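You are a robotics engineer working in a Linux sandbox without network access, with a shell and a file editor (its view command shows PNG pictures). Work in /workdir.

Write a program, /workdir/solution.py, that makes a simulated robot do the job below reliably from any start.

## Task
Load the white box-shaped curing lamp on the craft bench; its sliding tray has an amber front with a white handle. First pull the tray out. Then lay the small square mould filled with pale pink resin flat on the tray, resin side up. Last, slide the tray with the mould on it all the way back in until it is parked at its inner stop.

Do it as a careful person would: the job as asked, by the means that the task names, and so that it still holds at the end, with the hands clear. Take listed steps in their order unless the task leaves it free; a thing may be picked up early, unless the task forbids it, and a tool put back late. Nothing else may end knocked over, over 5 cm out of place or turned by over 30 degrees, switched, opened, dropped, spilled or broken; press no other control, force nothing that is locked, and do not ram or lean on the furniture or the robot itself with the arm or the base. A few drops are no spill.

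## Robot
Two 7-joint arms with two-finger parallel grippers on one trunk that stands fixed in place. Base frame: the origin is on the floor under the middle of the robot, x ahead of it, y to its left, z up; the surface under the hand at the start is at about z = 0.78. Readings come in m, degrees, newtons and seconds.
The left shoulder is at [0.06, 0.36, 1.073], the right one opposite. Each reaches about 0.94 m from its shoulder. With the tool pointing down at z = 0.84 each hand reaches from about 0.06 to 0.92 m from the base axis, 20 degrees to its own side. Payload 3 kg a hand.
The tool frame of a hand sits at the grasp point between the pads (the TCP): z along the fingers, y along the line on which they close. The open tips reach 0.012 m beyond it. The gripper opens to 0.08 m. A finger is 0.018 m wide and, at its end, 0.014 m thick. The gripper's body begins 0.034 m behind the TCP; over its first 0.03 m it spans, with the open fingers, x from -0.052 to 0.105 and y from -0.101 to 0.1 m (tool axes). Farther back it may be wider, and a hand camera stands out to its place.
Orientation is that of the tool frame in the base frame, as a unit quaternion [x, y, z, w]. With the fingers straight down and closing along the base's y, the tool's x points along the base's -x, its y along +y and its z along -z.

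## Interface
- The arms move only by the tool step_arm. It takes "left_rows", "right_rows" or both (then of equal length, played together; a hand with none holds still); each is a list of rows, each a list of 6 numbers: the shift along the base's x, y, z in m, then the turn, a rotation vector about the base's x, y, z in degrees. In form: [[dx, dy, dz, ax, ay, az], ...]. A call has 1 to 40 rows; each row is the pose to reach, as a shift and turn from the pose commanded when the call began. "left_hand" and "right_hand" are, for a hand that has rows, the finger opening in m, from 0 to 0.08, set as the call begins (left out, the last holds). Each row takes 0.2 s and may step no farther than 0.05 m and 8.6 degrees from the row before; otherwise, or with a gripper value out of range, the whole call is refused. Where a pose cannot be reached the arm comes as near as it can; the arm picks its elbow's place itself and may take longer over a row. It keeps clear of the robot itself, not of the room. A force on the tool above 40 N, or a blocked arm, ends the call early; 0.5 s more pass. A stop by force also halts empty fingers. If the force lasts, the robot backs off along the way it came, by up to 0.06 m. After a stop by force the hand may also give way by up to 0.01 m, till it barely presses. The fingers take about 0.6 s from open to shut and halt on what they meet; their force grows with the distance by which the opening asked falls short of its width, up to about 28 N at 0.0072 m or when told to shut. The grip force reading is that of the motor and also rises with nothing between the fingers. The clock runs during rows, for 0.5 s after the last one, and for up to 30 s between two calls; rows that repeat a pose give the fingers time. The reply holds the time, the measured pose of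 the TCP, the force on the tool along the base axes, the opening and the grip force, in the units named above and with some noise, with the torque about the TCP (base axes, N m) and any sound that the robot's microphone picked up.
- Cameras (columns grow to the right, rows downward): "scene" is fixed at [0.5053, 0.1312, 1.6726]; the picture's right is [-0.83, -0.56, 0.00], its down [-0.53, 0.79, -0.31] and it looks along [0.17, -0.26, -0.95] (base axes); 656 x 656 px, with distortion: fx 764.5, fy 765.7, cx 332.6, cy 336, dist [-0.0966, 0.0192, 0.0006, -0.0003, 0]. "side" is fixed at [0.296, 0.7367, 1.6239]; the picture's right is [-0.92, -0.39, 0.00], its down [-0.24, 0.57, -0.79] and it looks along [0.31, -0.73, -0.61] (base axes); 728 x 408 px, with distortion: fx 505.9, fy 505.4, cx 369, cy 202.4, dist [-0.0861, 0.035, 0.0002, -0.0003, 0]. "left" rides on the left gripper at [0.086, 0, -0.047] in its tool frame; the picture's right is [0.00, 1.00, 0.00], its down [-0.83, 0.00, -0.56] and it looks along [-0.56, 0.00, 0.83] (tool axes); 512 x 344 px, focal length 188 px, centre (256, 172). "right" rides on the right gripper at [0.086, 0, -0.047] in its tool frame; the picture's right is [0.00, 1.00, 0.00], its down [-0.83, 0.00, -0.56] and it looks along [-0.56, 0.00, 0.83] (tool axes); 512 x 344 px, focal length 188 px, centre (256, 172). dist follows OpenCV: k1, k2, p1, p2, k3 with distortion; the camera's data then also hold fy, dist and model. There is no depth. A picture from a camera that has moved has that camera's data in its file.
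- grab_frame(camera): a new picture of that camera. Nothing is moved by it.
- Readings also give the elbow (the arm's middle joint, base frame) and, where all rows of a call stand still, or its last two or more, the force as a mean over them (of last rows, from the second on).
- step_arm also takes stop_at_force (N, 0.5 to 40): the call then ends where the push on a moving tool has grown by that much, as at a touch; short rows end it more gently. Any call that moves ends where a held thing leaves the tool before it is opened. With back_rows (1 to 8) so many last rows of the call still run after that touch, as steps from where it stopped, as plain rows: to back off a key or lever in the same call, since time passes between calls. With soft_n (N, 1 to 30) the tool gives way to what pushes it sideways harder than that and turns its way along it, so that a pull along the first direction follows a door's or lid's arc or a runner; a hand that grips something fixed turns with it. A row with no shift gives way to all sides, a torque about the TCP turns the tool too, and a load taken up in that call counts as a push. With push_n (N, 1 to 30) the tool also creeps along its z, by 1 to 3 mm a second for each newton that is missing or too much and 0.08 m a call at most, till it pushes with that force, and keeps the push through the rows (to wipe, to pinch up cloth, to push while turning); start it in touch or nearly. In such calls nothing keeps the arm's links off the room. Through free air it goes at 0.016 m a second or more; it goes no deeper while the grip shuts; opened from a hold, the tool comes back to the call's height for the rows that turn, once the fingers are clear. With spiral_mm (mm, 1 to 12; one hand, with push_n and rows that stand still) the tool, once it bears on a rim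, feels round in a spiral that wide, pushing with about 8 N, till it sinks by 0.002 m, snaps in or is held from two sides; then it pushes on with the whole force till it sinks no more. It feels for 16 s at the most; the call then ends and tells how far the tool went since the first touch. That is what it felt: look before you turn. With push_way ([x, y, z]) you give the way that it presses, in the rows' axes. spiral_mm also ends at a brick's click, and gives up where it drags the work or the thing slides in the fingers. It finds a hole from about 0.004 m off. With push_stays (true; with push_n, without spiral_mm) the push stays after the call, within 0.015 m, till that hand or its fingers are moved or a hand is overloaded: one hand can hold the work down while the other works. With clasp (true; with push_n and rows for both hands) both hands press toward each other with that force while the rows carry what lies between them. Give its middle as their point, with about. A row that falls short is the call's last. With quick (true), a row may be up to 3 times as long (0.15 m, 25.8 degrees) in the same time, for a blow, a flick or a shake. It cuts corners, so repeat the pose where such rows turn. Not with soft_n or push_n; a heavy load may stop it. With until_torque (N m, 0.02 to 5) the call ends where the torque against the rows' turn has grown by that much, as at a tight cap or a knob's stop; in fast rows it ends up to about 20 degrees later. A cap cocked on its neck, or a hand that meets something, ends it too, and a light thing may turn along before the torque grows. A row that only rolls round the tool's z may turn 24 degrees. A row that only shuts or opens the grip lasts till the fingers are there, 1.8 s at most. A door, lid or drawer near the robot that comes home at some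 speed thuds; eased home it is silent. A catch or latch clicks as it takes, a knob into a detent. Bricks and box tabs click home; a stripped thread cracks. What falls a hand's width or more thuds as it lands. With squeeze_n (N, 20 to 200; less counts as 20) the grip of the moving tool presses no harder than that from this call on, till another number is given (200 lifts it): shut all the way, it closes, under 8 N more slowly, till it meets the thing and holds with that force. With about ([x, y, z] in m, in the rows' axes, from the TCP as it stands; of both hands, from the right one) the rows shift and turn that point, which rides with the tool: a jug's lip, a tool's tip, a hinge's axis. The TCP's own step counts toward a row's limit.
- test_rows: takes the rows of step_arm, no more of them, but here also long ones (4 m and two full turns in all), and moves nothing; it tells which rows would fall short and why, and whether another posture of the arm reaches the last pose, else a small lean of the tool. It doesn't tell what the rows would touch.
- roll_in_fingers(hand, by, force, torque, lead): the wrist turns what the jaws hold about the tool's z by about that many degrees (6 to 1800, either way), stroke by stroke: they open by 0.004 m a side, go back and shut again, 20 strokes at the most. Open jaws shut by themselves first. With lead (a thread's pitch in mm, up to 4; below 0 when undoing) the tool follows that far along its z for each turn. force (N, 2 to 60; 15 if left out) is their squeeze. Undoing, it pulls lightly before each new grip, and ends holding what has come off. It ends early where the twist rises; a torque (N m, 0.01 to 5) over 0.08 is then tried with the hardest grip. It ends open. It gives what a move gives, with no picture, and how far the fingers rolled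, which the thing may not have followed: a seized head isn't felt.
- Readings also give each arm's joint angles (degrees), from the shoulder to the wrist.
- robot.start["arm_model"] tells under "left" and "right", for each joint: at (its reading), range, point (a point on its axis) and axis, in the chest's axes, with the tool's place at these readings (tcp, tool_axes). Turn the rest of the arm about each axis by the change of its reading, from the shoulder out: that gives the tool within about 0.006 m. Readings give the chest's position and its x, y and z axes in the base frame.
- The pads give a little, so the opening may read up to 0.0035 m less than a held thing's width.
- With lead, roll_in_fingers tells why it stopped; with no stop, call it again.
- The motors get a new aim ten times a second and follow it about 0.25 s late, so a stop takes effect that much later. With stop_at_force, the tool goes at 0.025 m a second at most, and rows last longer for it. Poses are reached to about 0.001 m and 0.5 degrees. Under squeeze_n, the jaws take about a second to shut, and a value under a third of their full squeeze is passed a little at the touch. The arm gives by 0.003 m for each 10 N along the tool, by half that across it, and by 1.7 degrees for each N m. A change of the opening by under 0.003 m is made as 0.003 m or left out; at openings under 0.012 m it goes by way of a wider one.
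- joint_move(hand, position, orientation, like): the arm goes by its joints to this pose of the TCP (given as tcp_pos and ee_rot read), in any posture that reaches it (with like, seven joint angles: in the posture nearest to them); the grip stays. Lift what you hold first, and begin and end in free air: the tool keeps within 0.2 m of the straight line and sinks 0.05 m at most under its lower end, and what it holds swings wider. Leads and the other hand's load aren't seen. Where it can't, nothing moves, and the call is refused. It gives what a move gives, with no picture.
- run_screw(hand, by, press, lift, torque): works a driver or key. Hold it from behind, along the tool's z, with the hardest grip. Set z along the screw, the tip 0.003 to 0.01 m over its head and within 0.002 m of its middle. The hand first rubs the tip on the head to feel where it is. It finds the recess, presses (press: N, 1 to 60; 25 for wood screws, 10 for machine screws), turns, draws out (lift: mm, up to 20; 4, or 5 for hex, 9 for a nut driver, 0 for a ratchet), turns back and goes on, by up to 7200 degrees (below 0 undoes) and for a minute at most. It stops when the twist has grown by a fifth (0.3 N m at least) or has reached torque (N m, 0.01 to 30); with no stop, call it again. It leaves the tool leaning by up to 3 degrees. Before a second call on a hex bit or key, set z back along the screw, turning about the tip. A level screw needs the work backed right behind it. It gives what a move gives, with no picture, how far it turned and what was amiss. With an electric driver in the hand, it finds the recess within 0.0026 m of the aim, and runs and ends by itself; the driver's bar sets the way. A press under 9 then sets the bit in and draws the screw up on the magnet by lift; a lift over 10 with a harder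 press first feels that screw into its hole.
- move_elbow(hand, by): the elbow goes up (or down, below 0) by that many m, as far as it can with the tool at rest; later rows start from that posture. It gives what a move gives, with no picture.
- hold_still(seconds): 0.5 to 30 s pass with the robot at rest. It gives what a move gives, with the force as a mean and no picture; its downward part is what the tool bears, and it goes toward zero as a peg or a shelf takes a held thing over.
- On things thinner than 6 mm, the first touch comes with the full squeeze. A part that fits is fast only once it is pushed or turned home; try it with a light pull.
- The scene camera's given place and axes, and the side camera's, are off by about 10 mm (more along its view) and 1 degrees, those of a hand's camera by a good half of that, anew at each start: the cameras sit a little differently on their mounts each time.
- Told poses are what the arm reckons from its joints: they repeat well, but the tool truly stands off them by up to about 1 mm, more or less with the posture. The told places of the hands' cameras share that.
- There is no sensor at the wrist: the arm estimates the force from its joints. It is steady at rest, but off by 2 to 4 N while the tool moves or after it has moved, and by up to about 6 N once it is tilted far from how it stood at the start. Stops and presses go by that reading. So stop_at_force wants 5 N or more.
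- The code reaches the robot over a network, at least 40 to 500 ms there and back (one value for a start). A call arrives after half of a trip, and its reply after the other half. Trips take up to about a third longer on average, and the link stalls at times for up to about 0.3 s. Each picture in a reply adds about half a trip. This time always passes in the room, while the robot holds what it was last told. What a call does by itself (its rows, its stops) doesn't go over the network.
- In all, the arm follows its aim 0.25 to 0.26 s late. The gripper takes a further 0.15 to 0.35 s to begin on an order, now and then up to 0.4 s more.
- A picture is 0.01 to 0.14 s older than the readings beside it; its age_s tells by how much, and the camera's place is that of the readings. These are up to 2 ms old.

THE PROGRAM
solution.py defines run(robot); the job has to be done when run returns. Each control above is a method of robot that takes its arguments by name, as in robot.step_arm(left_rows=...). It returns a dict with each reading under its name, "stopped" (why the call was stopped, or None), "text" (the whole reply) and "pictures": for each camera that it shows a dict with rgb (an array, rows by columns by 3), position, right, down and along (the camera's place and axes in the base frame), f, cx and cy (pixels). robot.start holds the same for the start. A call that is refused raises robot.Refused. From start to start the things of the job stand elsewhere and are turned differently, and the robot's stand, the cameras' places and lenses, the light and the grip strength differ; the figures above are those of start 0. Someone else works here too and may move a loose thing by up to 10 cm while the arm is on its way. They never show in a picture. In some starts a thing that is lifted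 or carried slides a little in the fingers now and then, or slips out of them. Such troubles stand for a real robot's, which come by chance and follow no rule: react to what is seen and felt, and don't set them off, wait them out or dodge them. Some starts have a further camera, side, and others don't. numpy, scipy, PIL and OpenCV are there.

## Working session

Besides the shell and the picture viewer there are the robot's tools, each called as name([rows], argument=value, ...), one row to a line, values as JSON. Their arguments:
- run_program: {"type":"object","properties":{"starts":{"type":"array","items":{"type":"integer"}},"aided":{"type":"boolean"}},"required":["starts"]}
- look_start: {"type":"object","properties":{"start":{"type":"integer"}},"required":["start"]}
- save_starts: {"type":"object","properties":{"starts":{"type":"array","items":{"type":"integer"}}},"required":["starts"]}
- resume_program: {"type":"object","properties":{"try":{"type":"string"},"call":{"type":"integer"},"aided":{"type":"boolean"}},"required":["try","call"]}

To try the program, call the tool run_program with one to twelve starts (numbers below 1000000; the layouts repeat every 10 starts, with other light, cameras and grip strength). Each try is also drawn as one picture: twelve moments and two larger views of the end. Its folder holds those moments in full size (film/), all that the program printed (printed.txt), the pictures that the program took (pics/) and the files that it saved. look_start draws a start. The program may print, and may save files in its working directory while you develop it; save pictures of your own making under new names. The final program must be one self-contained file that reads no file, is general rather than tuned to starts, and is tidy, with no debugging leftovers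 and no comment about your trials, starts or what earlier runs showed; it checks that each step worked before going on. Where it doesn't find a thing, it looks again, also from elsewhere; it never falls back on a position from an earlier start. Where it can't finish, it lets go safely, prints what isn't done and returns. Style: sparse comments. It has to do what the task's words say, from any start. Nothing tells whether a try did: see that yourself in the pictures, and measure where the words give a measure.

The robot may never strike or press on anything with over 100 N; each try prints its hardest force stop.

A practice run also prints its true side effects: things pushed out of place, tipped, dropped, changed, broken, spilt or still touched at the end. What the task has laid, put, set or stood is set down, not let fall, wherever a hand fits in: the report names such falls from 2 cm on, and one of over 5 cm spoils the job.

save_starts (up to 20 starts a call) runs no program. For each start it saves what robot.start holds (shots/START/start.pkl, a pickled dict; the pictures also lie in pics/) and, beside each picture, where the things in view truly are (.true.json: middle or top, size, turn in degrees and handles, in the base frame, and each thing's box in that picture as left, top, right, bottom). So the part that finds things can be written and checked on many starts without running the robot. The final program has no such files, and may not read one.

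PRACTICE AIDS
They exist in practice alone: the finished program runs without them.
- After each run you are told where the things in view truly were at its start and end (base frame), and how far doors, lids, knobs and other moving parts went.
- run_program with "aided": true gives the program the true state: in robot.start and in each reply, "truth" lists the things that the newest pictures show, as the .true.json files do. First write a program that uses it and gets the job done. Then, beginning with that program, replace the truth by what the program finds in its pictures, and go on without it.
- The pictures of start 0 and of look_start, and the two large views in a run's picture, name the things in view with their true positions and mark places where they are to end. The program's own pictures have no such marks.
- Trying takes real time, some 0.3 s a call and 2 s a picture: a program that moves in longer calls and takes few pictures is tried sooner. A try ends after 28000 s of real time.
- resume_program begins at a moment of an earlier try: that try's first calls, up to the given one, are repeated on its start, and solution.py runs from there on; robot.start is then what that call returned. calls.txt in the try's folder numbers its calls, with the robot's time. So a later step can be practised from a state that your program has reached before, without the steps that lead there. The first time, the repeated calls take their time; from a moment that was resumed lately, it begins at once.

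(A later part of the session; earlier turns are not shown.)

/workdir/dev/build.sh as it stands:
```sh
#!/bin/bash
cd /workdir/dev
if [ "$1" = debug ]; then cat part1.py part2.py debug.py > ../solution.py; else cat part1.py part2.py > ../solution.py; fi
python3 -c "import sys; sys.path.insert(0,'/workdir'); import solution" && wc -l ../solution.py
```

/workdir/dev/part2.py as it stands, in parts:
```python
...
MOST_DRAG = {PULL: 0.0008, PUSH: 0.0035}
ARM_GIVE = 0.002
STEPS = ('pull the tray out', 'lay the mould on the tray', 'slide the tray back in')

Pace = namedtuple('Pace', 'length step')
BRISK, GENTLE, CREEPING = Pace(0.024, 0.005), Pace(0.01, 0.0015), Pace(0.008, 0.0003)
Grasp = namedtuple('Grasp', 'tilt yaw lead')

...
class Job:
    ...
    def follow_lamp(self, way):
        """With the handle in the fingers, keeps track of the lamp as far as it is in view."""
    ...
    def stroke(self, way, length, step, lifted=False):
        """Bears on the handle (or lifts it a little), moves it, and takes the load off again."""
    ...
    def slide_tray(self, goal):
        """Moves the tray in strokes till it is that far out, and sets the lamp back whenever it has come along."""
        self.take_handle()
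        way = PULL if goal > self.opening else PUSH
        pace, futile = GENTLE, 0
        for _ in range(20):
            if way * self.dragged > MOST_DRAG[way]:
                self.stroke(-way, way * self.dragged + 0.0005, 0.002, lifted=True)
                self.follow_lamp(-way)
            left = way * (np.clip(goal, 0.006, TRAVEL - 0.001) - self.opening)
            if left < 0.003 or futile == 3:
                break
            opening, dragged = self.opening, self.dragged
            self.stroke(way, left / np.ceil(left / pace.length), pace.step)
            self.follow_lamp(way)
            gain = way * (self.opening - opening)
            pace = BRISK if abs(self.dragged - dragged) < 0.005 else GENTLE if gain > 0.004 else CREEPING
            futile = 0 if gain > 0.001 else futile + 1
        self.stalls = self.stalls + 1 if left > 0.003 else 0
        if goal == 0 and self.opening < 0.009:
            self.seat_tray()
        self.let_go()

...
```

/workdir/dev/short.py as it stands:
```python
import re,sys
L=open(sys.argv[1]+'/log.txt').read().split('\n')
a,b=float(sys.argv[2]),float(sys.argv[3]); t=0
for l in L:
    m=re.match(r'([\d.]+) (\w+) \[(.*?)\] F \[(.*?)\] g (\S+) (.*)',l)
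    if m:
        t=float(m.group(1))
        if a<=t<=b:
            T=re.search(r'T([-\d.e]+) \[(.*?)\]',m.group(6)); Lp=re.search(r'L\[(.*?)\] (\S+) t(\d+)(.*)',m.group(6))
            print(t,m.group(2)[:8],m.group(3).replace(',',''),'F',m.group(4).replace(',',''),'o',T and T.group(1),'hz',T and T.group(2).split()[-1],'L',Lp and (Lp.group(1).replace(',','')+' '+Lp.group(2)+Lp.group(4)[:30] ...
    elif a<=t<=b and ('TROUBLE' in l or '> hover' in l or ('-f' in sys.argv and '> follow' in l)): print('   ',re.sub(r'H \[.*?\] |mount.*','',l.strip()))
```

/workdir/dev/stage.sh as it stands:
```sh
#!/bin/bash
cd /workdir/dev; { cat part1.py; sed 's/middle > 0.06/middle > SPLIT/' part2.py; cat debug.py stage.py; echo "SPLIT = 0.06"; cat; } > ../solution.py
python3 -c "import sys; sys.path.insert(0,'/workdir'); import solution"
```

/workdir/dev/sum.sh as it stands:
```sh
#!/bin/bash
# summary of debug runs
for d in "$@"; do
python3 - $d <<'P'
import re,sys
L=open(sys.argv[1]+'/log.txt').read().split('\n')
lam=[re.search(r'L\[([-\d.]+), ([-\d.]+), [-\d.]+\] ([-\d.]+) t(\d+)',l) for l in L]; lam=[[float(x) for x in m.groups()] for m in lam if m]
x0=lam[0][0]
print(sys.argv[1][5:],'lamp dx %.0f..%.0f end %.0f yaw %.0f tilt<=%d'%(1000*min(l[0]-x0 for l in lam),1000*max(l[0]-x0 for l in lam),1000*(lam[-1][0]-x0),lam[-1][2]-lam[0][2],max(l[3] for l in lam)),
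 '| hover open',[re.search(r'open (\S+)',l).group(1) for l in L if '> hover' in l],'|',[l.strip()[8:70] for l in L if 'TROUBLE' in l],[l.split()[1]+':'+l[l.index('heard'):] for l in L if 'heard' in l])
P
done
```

```bash
cd /workdir && python3 dev/short.py runs/034_start32 0 450 | grep -E "stroke|hover_at_h" | cut -c1-130
```

```text
    > hover_at_handle  yaw -2.33 open 112.4 drag 0.0 
129.8 stroke 0.7385 0.0087 0.8168 F -0.5 1.0 -0.1 o 0.1116 hz 0.81 L 0.949 0.0 0.822 -92.0 
132.5 stroke 0.7292 0.009 0.8172 F -3.3 -0.4 0.5 o 0.1117 hz 0.81 L 0.94 -0.002 0.822 -93.0 
140.3 stroke 0.7371 0.0083 0.817 F -1.6 1.5 1.7 o 0.1109 hz 0.81 L 0.947 -0.002 0.822 -93.0 
142.8 stroke 0.7298 0.009 0.8169 F -3.9 -0.4 1.1 o 0.1109 hz 0.81 L 0.94 -0.002 0.822 -93.0 
150.7 stroke 0.738 0.0084 0.8172 F -2.9 -0.4 3.1 o 0.1097 hz 0.81 L 0.946 -0.002 0.822 -93.0 
153.1 stroke 0.7309 0.0092 0.8171 F -3.6 0.6 -1.9 o 0.1097 hz 0.81 L 0.94 -0.003 0.822 -93.0 
161.4 stroke 0.7397 0.0077 0.817 F -0.5 0.4 -0.9 o 0.1088 hz 0.81 L 0.947 -0.003 0.822 -93.0 
163.9 stroke 0.7312 0.0093 0.8169 F -0.8 -0.3 0.3 o 0.1088 hz 0.81 L 0.939 -0.003 0.822 -94.0 
172.1 stroke 0.74 0.008 0.8169 F -1.5 -0.5 1.1 o 0.108 hz 0.81 L 0.947 -0.003 0.822 -93.0 
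174.6 stroke 0.7313 0.0089 0.817 F -3.0 0.7 0.1 o 0.108 hz 0.81 L 0.938 -0.004 0.822 -94.0 
182.7 stroke 0.74 0.0084 0.817 F -3.2 0.6 1.1 o 0.1066 hz 0.81 L 0.946 -0.003 0.822 -93.0 
184.9 stroke 0.7339 0.0086 0.8169 F -4.4 -1.0 -0.2 o 0.1066 hz 0.81 L 0.94 -0.004 0.822 -94.0 
193.0 stroke 0.742 0.0085 0.8169 F -1.9 1.6 1.9 o 0.1039 hz 0.81 L 0.945 -0.004 0.822 -94.0 
195.3 stroke 0.7364 0.0086 0.8168 F -3.7 0.4 1.6 o 0.1039 hz 0.81 L 0.939 -0.004 0.822 -94.0 
203.1 stroke 0.7445 0.0079 0.8168 F -2.4 -0.9 1.6 o 0.1021 hz 0.81 L 0.946 -0.004 0.822 -94.0 
205.4 stroke 0.7382 0.0085 0.8167 F -2.3 -1.5 1.4 o 0.1021 hz 0.81 L 0.939 -0.004 0.822 -94.0 
213.2 stroke 0.7461 0.0082 0.8169 F -1.8 -0.2 1.2 o 0.0992 hz 0.81 L 0.945 -0.004 0.822 -94.0 
215.5 stroke 0.7409 0.0081 0.8168 F -2.0 -1.5 2.8 o 0.0992 hz 0.81 L 0.939 -0.005 0.822 -94.0 
223.6 stroke 0.7489 0.0088 0.8167 F -3.8 2.0 0.4 o 0.0971 hz 0.81 L 0.945 -0.004 0.822 -94.0 
225.9 stroke 0.7432 0.0083 0.8167 F -4.2 -1.5 2.6 o 0.0971 hz 0.81 L 0.939 -0.005 0.822 -94.0 
233.9 stroke 0.7513 0.0074 0.8166 F -3.9 -0.7 0.8 o 0.0932 hz 0.81 L 0.944 -0.004 0.822 -94.0 
236.4 stroke 0.7737 0.0075 0.8165 F -1.5 0.1 1.0 o 0.0923 hz 0.81 L 0.965 -0.004 0.822 -94.0 
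240.7 stroke 0.7481 0.0087 0.8168 F -3.9 -0.9 -1.6 o 0.0924 hz 0.81 L 0.94 -0.004 0.822 -94.0 
248.8 stroke 0.7561 0.008 0.8164 F -2.8 0.8 1.3 o 0.0879 hz 0.81 L 0.943 -0.004 0.822 -94.0 
251.2 stroke 0.7767 0.007 0.8164 F -2.6 -0.2 0.1 o 0.0851 hz 0.81 L 0.961 -0.004 0.822 -94.0 
255.1 stroke 0.7554 0.0079 0.8166 F -4.1 -0.2 0.3 o 0.0852 hz 0.81 L 0.94 -0.004 0.822 -94.0 
263.4 stroke 0.7639 0.0072 0.8168 F -3.2 0.0 0.5 o 0.0774 hz 0.81 L 0.94 -0.004 0.822 -94.0 
266.0 stroke 0.7873 0.0064 0.8164 F -2.2 1.1 1.9 o 0.0766 hz 0.81 L 0.963 -0.004 0.822 -94.0 
270.2 stroke 0.7638 0.0079 0.8164 F -4.4 -0.8 -1.6 o 0.0766 hz 0.81 L 0.94 -0.004 0.822 -94.0 
278.3 stroke 0.7723 0.0071 0.8164 F -1.4 -0.1 0.7 o 0.0694 hz 0.81 L 0.941 -0.004 0.822 -94.0 
280.8 stroke 0.793 0.0062 0.8161 F -5.2 0.6 2.0 o 0.0548 hz 0.81 L 0.947 -0.003 0.822 -94.0 
283.3 stroke 0.7861 0.0066 0.8163 F -3.6 0.3 -1.8 o 0.0548 hz 0.81 L 0.94 -0.004 0.822 -94.0 
286.3 stroke 0.7966 0.0059 0.8163 F -4.9 -2.1 0.7 o 0.0452 hz 0.81 L 0.941 -0.004 0.822 -94.0 
288.8 stroke 0.8158 0.0048 0.8161 F -3.4 -0.6 3.6 o 0.0263 hz 0.81 L 0.941 -0.004 0.822 -94.0 
    > hover_at_handle  yaw -3.97 open 26.1 drag -0.8 
    > hover_at_handle  yaw -3.97 open 26.2 drag -0.8 
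304.5 stroke 0.8228 0.0053 0.8154 F -4.0 -1.3 -0.5 o 0.0209 hz 0.81 L 0.943 -0.003 0.822 -94.0 
306.7 stroke 0.8375 0.0042 0.8153 F -3.9 0.3 -0.5 o 0.0064 hz 0.81 L 0.943 -0.003 0.822 -94.0 
313.4 stroke 0.8458 0.0035 0.8154 F -4.2 -0.2 -1.3 o -0.0 hz 0.81 L 0.945 -0.003 0.822 -94.0 
    > hover_at_handle  yaw -3.87 open 0.1 drag -5.3 
```

```bash
cd /workdir/dev && python3 - <<'E'
s=open('part2.py').read()
def rep(a,b):
    global s
    assert s.count(a)==1,(a,s.count(a))
    s=s.replace(a,b)
rep("""        pace, futile = GENTLE, 0
""","""        pace, futile = 1, 0
""")
rep("""            opening, dragged = self.opening, self.dragged
            self.stroke(way, left / np.ceil(left / pace.length), pace.step)
            self.follow_lamp(way)
            gain = way * (self.opening - opening)
            pace = BRISK if abs(self.dragged - dragged) < 0.005 else GENTLE if gain > 0.004 else CREEPING
""","""            longest, step = PACES[pace]
            length, before = left / np.ceil(left / longest), self.opening
            self.stroke(way, length, step)
            self.follow_lamp(way)
            gain = way * (self.opening - before)
            pace = min(pace + 1, len(PACES) - 1) if gain > 0.7 * length else max(pace - 1, 0)
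""")
rep("""Pace = namedtuple('Pace', 'length step')
BRISK, GENTLE, CREEPING = Pace(0.024, 0.005), Pace(0.01, 0.0015), Pace(0.008, 0.0003)
Grasp""","Grasp")
rep("""ARM_GIVE = 0.002
""","""ARM_GIVE = 0.002
# The length of a stroke and of its rows; a stiff tray gives best to slow ones.
PACES = ((0.008, 0.0003), (0.01, 0.0015), (0.024, 0.005))
""")
open('part2.py','w').write(s)
E
cd .. && dev/stage.sh <<'E'
CASES=[(0.58,-0.082,dict(to=(-0.15,-0.055,0,-40))),(0.46,-0.02,dict(to=(-0.158,0.05,0,10)))]
E
```

```text
(no output)
```

run_program(starts=[32,3], aided=true)

```text
start 32: the program ran to its end; ended at 226 s after 192 calls; force stops 0; side effects: none; picture: runs/035_start32/film.png
truly, at the start (base frame, m): curing tray middle [0.894, 0.0, 0.797], slid to 0.0 (shut 0.0, open 0.115); filled resin mould middle [0.58, -0.082, 0.785], turned -47.0 degrees; curing tray bed top [0.915, 0.0, 0.789], turned -90.0 degrees; rubber stamp middle [0.645, -0.31, 0.812], turned -112.0 degrees; heart bead board middle [0.652, 0.225, 0.783], turned -76.0 degrees; fish bead board middle [0.672, 0.125, 0.783], turned -109.0 degrees; brooch middle [0.642, -0.22, 0.785], turned -90.0 degrees; ink pad middle [0.73, -0.33, 0.787], turned -81.0 degrees; label roll middle [0.688, 0.318, 0.805], turned -90.0 degrees; ultrasonic cleaner start button middle [0.814, -0.278, 0.828], slid to -0.0 (shut 0.0, open 0.002); label roll middle [0.638, 0.37, 0.805], turned -90.0 degrees; heat press heat dial middle [0.782, 0.226, 0.838], turned to 0.0 degrees (shut 0.0, open 180.0); order card middle [0.69, -0.45, 0.78], turned -90.0 degrees; bangle middle [0.69, -0.15, 0.786], turned -90.0 degrees; ultrasonic cleaner lid middle [0.894, -0.25, 0.869], turned to -0.0 degrees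 (shut 0.0, open 100.0); spent label roll middle [0.648, 0.438, 0.805], turned -90.0 degrees
truly, at the end (base frame, m): curing tray middle [0.896, -0.001, 0.797], slid to 0.0 (shut 0.0, open 0.115); filled resin mould middle [0.929, -0.002, 0.794], turned -1.0 degrees; fish bead board middle [0.672, 0.125, 0.783], turned -109.0 degrees; uv lamp start button middle [0.896, -0.046, 0.865], slid to -0.0 (shut 0.0, open 0.002); bangle middle [0.69, -0.15, 0.786], turned -90.0 degrees; heat press heat dial middle [0.782, 0.226, 0.838], turned to 0.0 degrees (shut 0.0, open 180.0); heart bead board middle [0.652, 0.225, 0.783], turned -76.0 degrees; uv lamp middle [0.937, -0.001, 0.822], turned -91.0 degrees; brooch middle [0.642, -0.22, 0.785], turned -90.0 degrees; label roll middle [0.638, 0.37, 0.805], turned -90.0 degrees; spent label roll middle [0.648, 0.438, 0.805], turned -90.0 degrees; ultrasonic cleaner start button middle [0.814, -0.278, 0.828], slid to -0.0 (shut 0.0, open 0.002); ultrasonic cleaner lid middle [0.894, -0.25, 0.869], turned to -0.0 degrees (shut 0.0, open 100.0); label roll middle [0.688, 0.318, 0.805], turned -90.0 degrees; rubber stamp middle [0.645, -0.31, 0.812], turned -112.0 degrees; ultrasonic cleaner middle [0.89, -0.25, 0.823], turned -90.0 degrees
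truly, parts that move: curing tray slides from 0 (shut) to 115 (open) mm: 0 at the start, 0 to 112.9 on the way, 0 at the end; ultrasonic cleaner start button slides from 0 (shut) to 2 (open) mm: -0 at the start, -0 to -0 on the way, -0 at the end; heat press heat dial turns from 0 (shut) to 180 (open) degrees: 0 at the start, 0 to 0 on the way, 0 at the end; ultrasonic cleaner lid turns from 0 (shut) to 100 (open) degrees: -0 at the start, -0 to -0 on the way, -0 at the end; calculator clear key slides from 0 (shut) to 2 (open) mm: -0 at the start, -0 to -0 on the way, -0 at the end; calculator one key slides from 0 (shut) to 2 (open) mm: -0 at the start, -0 to -0 on the way, -0 at the end; calculator four key slides from 0 (shut) to 2 (open) mm: -0 at the start, -0 to -0 on the way, -0 at the end; uv lamp start button slides from 0 (shut) to 2 (open) mm: -0 at the start, -0 to -0 on the way, -0 at the end
case {'to': (-0.15, -0.055, 0, -40)}
staging the mould is not where it was
Done.

start 3: the program ran to its end; ended at 251 s after 192 calls; force stops 0; side effects: none; picture: runs/035_start3/film.png
truly, at the start (base frame, m): curing tray middle [0.894, -0.05, 0.797], slid to 0.0 (shut 0.0, open 0.115); filled resin mould middle [0.46, -0.019, 0.785], turned 148.0 degrees; curing tray bed top [0.915, -0.05, 0.789], turned -90.0 degrees; heart bead board middle [0.652, 0.175, 0.783], turned -76.0 degrees; label roll middle [0.688, 0.268, 0.805], turned -90.0 degrees; fish bead board middle [0.672, 0.075, 0.783], turned -109.0 degrees; label roll middle [0.638, 0.32, 0.805], turned -90.0 degrees; heat press heat dial middle [0.782, 0.176, 0.838], turned to 0.0 degrees (shut 0.0, open 180.0); rubber stamp middle [0.645, -0.36, 0.812], turned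 -112.0 degrees; brooch middle [0.642, -0.27, 0.785], turned -90.0 degrees; heat press switch middle [0.774, 0.315, 0.83], turned to -0.0 degrees (shut 0.0, open 20.0); spent label roll middle [0.648, 0.388, 0.805], turned -90.0 degrees; ink pad middle [0.73, -0.38, 0.787], turned -81.0 degrees; bangle middle [0.69, -0.2, 0.786], turned -90.0 degrees; order card middle [0.69, -0.5, 0.78], turned -90.0 degrees; ultrasonic cleaner start button middle [0.814, -0.328, 0.828], slid to -0.0 (shut 0.0, open 0.002)
truly, at the end (base frame, m): curing tray middle [0.895, -0.05, 0.797], slid to 0.0 (shut 0.0, open 0.115); filled resin mould middle [0.928, -0.05, 0.794], turned 179.0 degrees; curing tray bed top [0.916, -0.05, 0.789], turned -91.0 degrees; fish bead board middle [0.671, 0.085, 0.783], turned -109.0 degrees; uv lamp start button middle [0.895, -0.095, 0.865], slid to -0.0 (shut 0.0, open 0.002); bangle middle [0.69, -0.2, 0.786], turned -90.0 degrees; heat press heat dial middle [0.782, 0.176, 0.838], turned to 0.0 degrees (shut 0.0, open 180.0); uv lamp middle [0.936, -0.05, 0.822], turned -91.0 degrees; heart bead board middle [0.652, 0.175, 0.783], turned -76.0 degrees; brooch middle [0.642, -0.27, 0.785], turned -90.0 degrees; spent label roll middle [0.648, 0.388, 0.805], turned -90.0 degrees; ultrasonic cleaner start button middle [0.814, -0.328, 0.828], slid to -0.0 (shut 0.0, open 0.002); ultrasonic cleaner lid middle [0.894, -0.3, 0.869], turned to -0.0 degrees (shut 0.0, open 100.0); label roll middle [0.638, 0.32, 0.805], turned -90.0 degrees; label roll middle [0.688, 0.268, 0.805], turned -90.0 degrees; rubber stamp middle [0.645, -0.36, 0.812], turned -112.0 degrees
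truly, parts that move: curing tray slides from 0 (shut) to 115 (open) mm: 0 at the start, 0 to 112.6 on the way, 0 at the end; heat press heat dial turns from 0 (shut) to 180 (open) degrees: 0 at the start, 0 to 0 on the way, 0 at the end; heat press switch turns from 0 (shut) to 20 (open) degrees: -0 at the start, -0 to -0 on the way, -0 at the end; ultrasonic cleaner start button slides from 0 (shut) to 2 (open) mm: -0 at the start, -0 to -0 on the way, -0 at the end; press lever turns from 0 (shut) to 32 (open) degrees: -0 at the start, -0 to -0 on the way, -0 at the end; calculator clear key slides from 0 (shut) to 2 (open) mm: -0 at the start, -0 to -0 on the way, -0 at the end; ultrasonic cleaner lid turns from 0 (shut) to 100 (open) degrees: -0 at the start, -0 to -0 on the way, -0 at the end; uv lamp start button slides from 0 (shut) to 2 (open) mm: -0 at the start, -0 to -0 on the way, -0 at the end
case {'to': (-0.158, 0.05, 0, 10)}
staging the mould is not where it was
Done.
```

```bash
cd /workdir && dev/sum.sh runs/035*; for s in 32 3; do python3 dev/short.py runs/035_start$s 0 450 | grep -E "stroke" | awk '{printf "%s/%s ", $11, $15}'; echo; done; dev/build.sh; awk 'length>120' solution.py; grep -n "#" solution.py; python3 - <<'E'
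import ast,re,collections
s=open('/workdir/solution.py').read()
t=ast.parse(s)
words=collections.Counter(re.findall(r'[A-Za-z_]\w*',s))
names=set()
for n in ast.walk(t):
    if isinstance(n,(ast.FunctionDef,ast.ClassDef)): names.add(n.name)
    if isinstance(n,ast.Name) and isinstance(n.ctx,ast.Store): names.add(n.id)
    if isinstance(n,ast.Attribute) and isinstance(n.ctx,ast.Store): names.add(n.attr)
    if isinstance(n,ast.arg): names.add(n.arg)
print([n for n in names if words[n]<2])
E
sed -n '/^# Tilts at which/,/^    def fixed_views/p' solution.py
```

```text
035_start3 lamp dx -2..2 end 1 yaw -1 tilt<=0 | hover open ['0.2', '0.6', '111.1', '111.1', '65.2', '112.5', '112.6', '0.5'] | [] []
035_start32 lamp dx -2..2 end 2 yaw -1 tilt<=0 | hover open ['0.2', '112.6', '112.6', '65.4', '112.6', '112.7', '0.2'] | [] []
0.011/0.935 0.0315/0.935 0.0519/0.935 0.0721/0.934 0.0924/0.934 0.1129/0.933 0.1124/0.937 0.1025/0.936 0.0839/0.936 0.0652/0.936 0.0751/0.936 0.0939/0.936 0.1127/0.934 0.1126/0.936 0.1031/0.937 0.0834/0.937 0.0638/0.936 0.0446/0.936 0.0261/0.936 0.0063/0.936 -0.0/0.937 
0.0102/0.935 0.0303/0.935 0.0507/0.935 0.0706/0.935 0.0911/0.933 0.0902/0.936 0.1114/0.934 0.1111/0.937 0.1014/0.936 0.0833/0.936 0.065/0.936 0.0746/0.936 0.0946/0.936 0.1126/0.935 0.1036/0.935 0.084/0.935 0.0645/0.935 0.0454/0.935 0.0259/0.935 0.006/0.935 -0.0/0.936 
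994 ../solution.py
8:# Lamp frame: origin on the bench under the middle of the front face, x into the lamp, z up.
17:# What is known is one vector: the hand camera's mounting error (shift, turn), the lamp's
18:# pose (x, y, z, yaw), how far the tray is out, and the mould's pose.
80:# A part is a convex body that is higher in its colour channel than what surrounds it.
480:# The low parts of the open gripper in tool axes: fingers, palm, motor box, camera.
487:# Tilts at which the hand fits between the tray's front and the lamp, each with the
488:# distance from the handle to the TCP that it needs.
498:# The length of a stroke and of its rows; a stiff tray gives best to slow ones.
711:        # Square to the outstretched arm, so that bearing down doesn't also shove the tray.
[]
# Tilts at which the hand fits between the tray's front and the lamp, each with the
# distance from the handle to the TCP that it needs.
SEATS = {20: 0.101, 25: 0.105, 30: 0.111, 35: 0.117}
MOULD_SEAT = 0.096
LEAST_OUT = 0.096
HANDLE_TILT = 45
HOVER, HOLD = np.array([-0.03, 0, 0.07]), np.array([0.004, 0, 0.034])
LOW, HIGH = 0.02, 0.071
PULL, PUSH = 1, -1
MOST_DRAG = {PULL: 0.0008, PUSH: 0.0035}
ARM_GIVE = 0.002
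# The length of a stroke and of its rows; a stiff tray gives best to slow ones.
PACES = ((0.008, 0.0003), (0.01, 0.0015), (0.024, 0.005))
STEPS = ('pull the tray out', 'lay the mould on the tray', 'slide the tray back in')

Grasp = namedtuple('Grasp', 'tilt yaw lead')


def grasp_point(pose, grasp):
    """Where the TCP holds the mould with the fingertips just clear of what it lies on."""
    tilt = np.radians(grasp.tilt)
    return pose[:3] + grasp.lead * heading(grasp.yaw) + [0, 0, 0.012 * np.cos(tilt) + 0.009 * np.sin(tilt) + 0.002]


def bearing(openings):
    """How deep to bear on the handle, and by how many degrees to tip it up.

    The lamp slides about as easily as its tray, so the hand presses it onto the bench:
    the less the farther out the tray is, or the lamp would lean over.
    """
    depths = 0.0005 / (0.025 + np.maximum(openings, 0))
    return np.minimum(depths, 0.008), np.interp(openings, [0.03, 0.11], [0, 6])


class Job:
    def __init__(self, robot):
        self.robot = robot
        self.hands = {side: Hand(robot, side) for side in ('left', 'right')}
        self.hand = None
        self.state = np.zeros(STATE_SIZE)
        self.state[LAMP] = [0, 0, BENCH, 0]
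        self.spotted = self.calibrated = False
        self.hint = None
        self.holding = None
        self.in_hand = None
        self.blocked = False
        self.home = None
        self.tipped = self.dragged = 0.0
        self.doubts = self.stalls = 0
        self.lifted = self.dropped = self.laid = self.parked = False
        self.slack = 0.0015

    @property
    def yaw(self):
        return self.state[LAMP][3]

    @property
    def bench(self):
        return self.state[LAMP][2]

    @property
    def opening(self):
        return self.state[OPENING]

    @property
    def tray_is_out(self):
        """At its outer stop or, if it binds before that, far enough for the hand."""
        return self.opening > (LEAST_OUT if self.stalls else TRAVEL - 0.007)

    @property
    def inward(self):
        return heading(self.yaw)

    def at_lamp(self, offset):
        return place(offset, self.state[LAMP])

    def at_tray(self, offset):
        """A point given in lamp axes from the bench under the handle."""
        return self.at_lamp(np.add(offset, [HANDLE[0] - self.opening, 0, 0]))

    def from_tray(self, point):
        return unplace(point, self.state[LAMP]) - [HANDLE[0] - self.opening, 0, 0]

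    def fixed_views(self):
```

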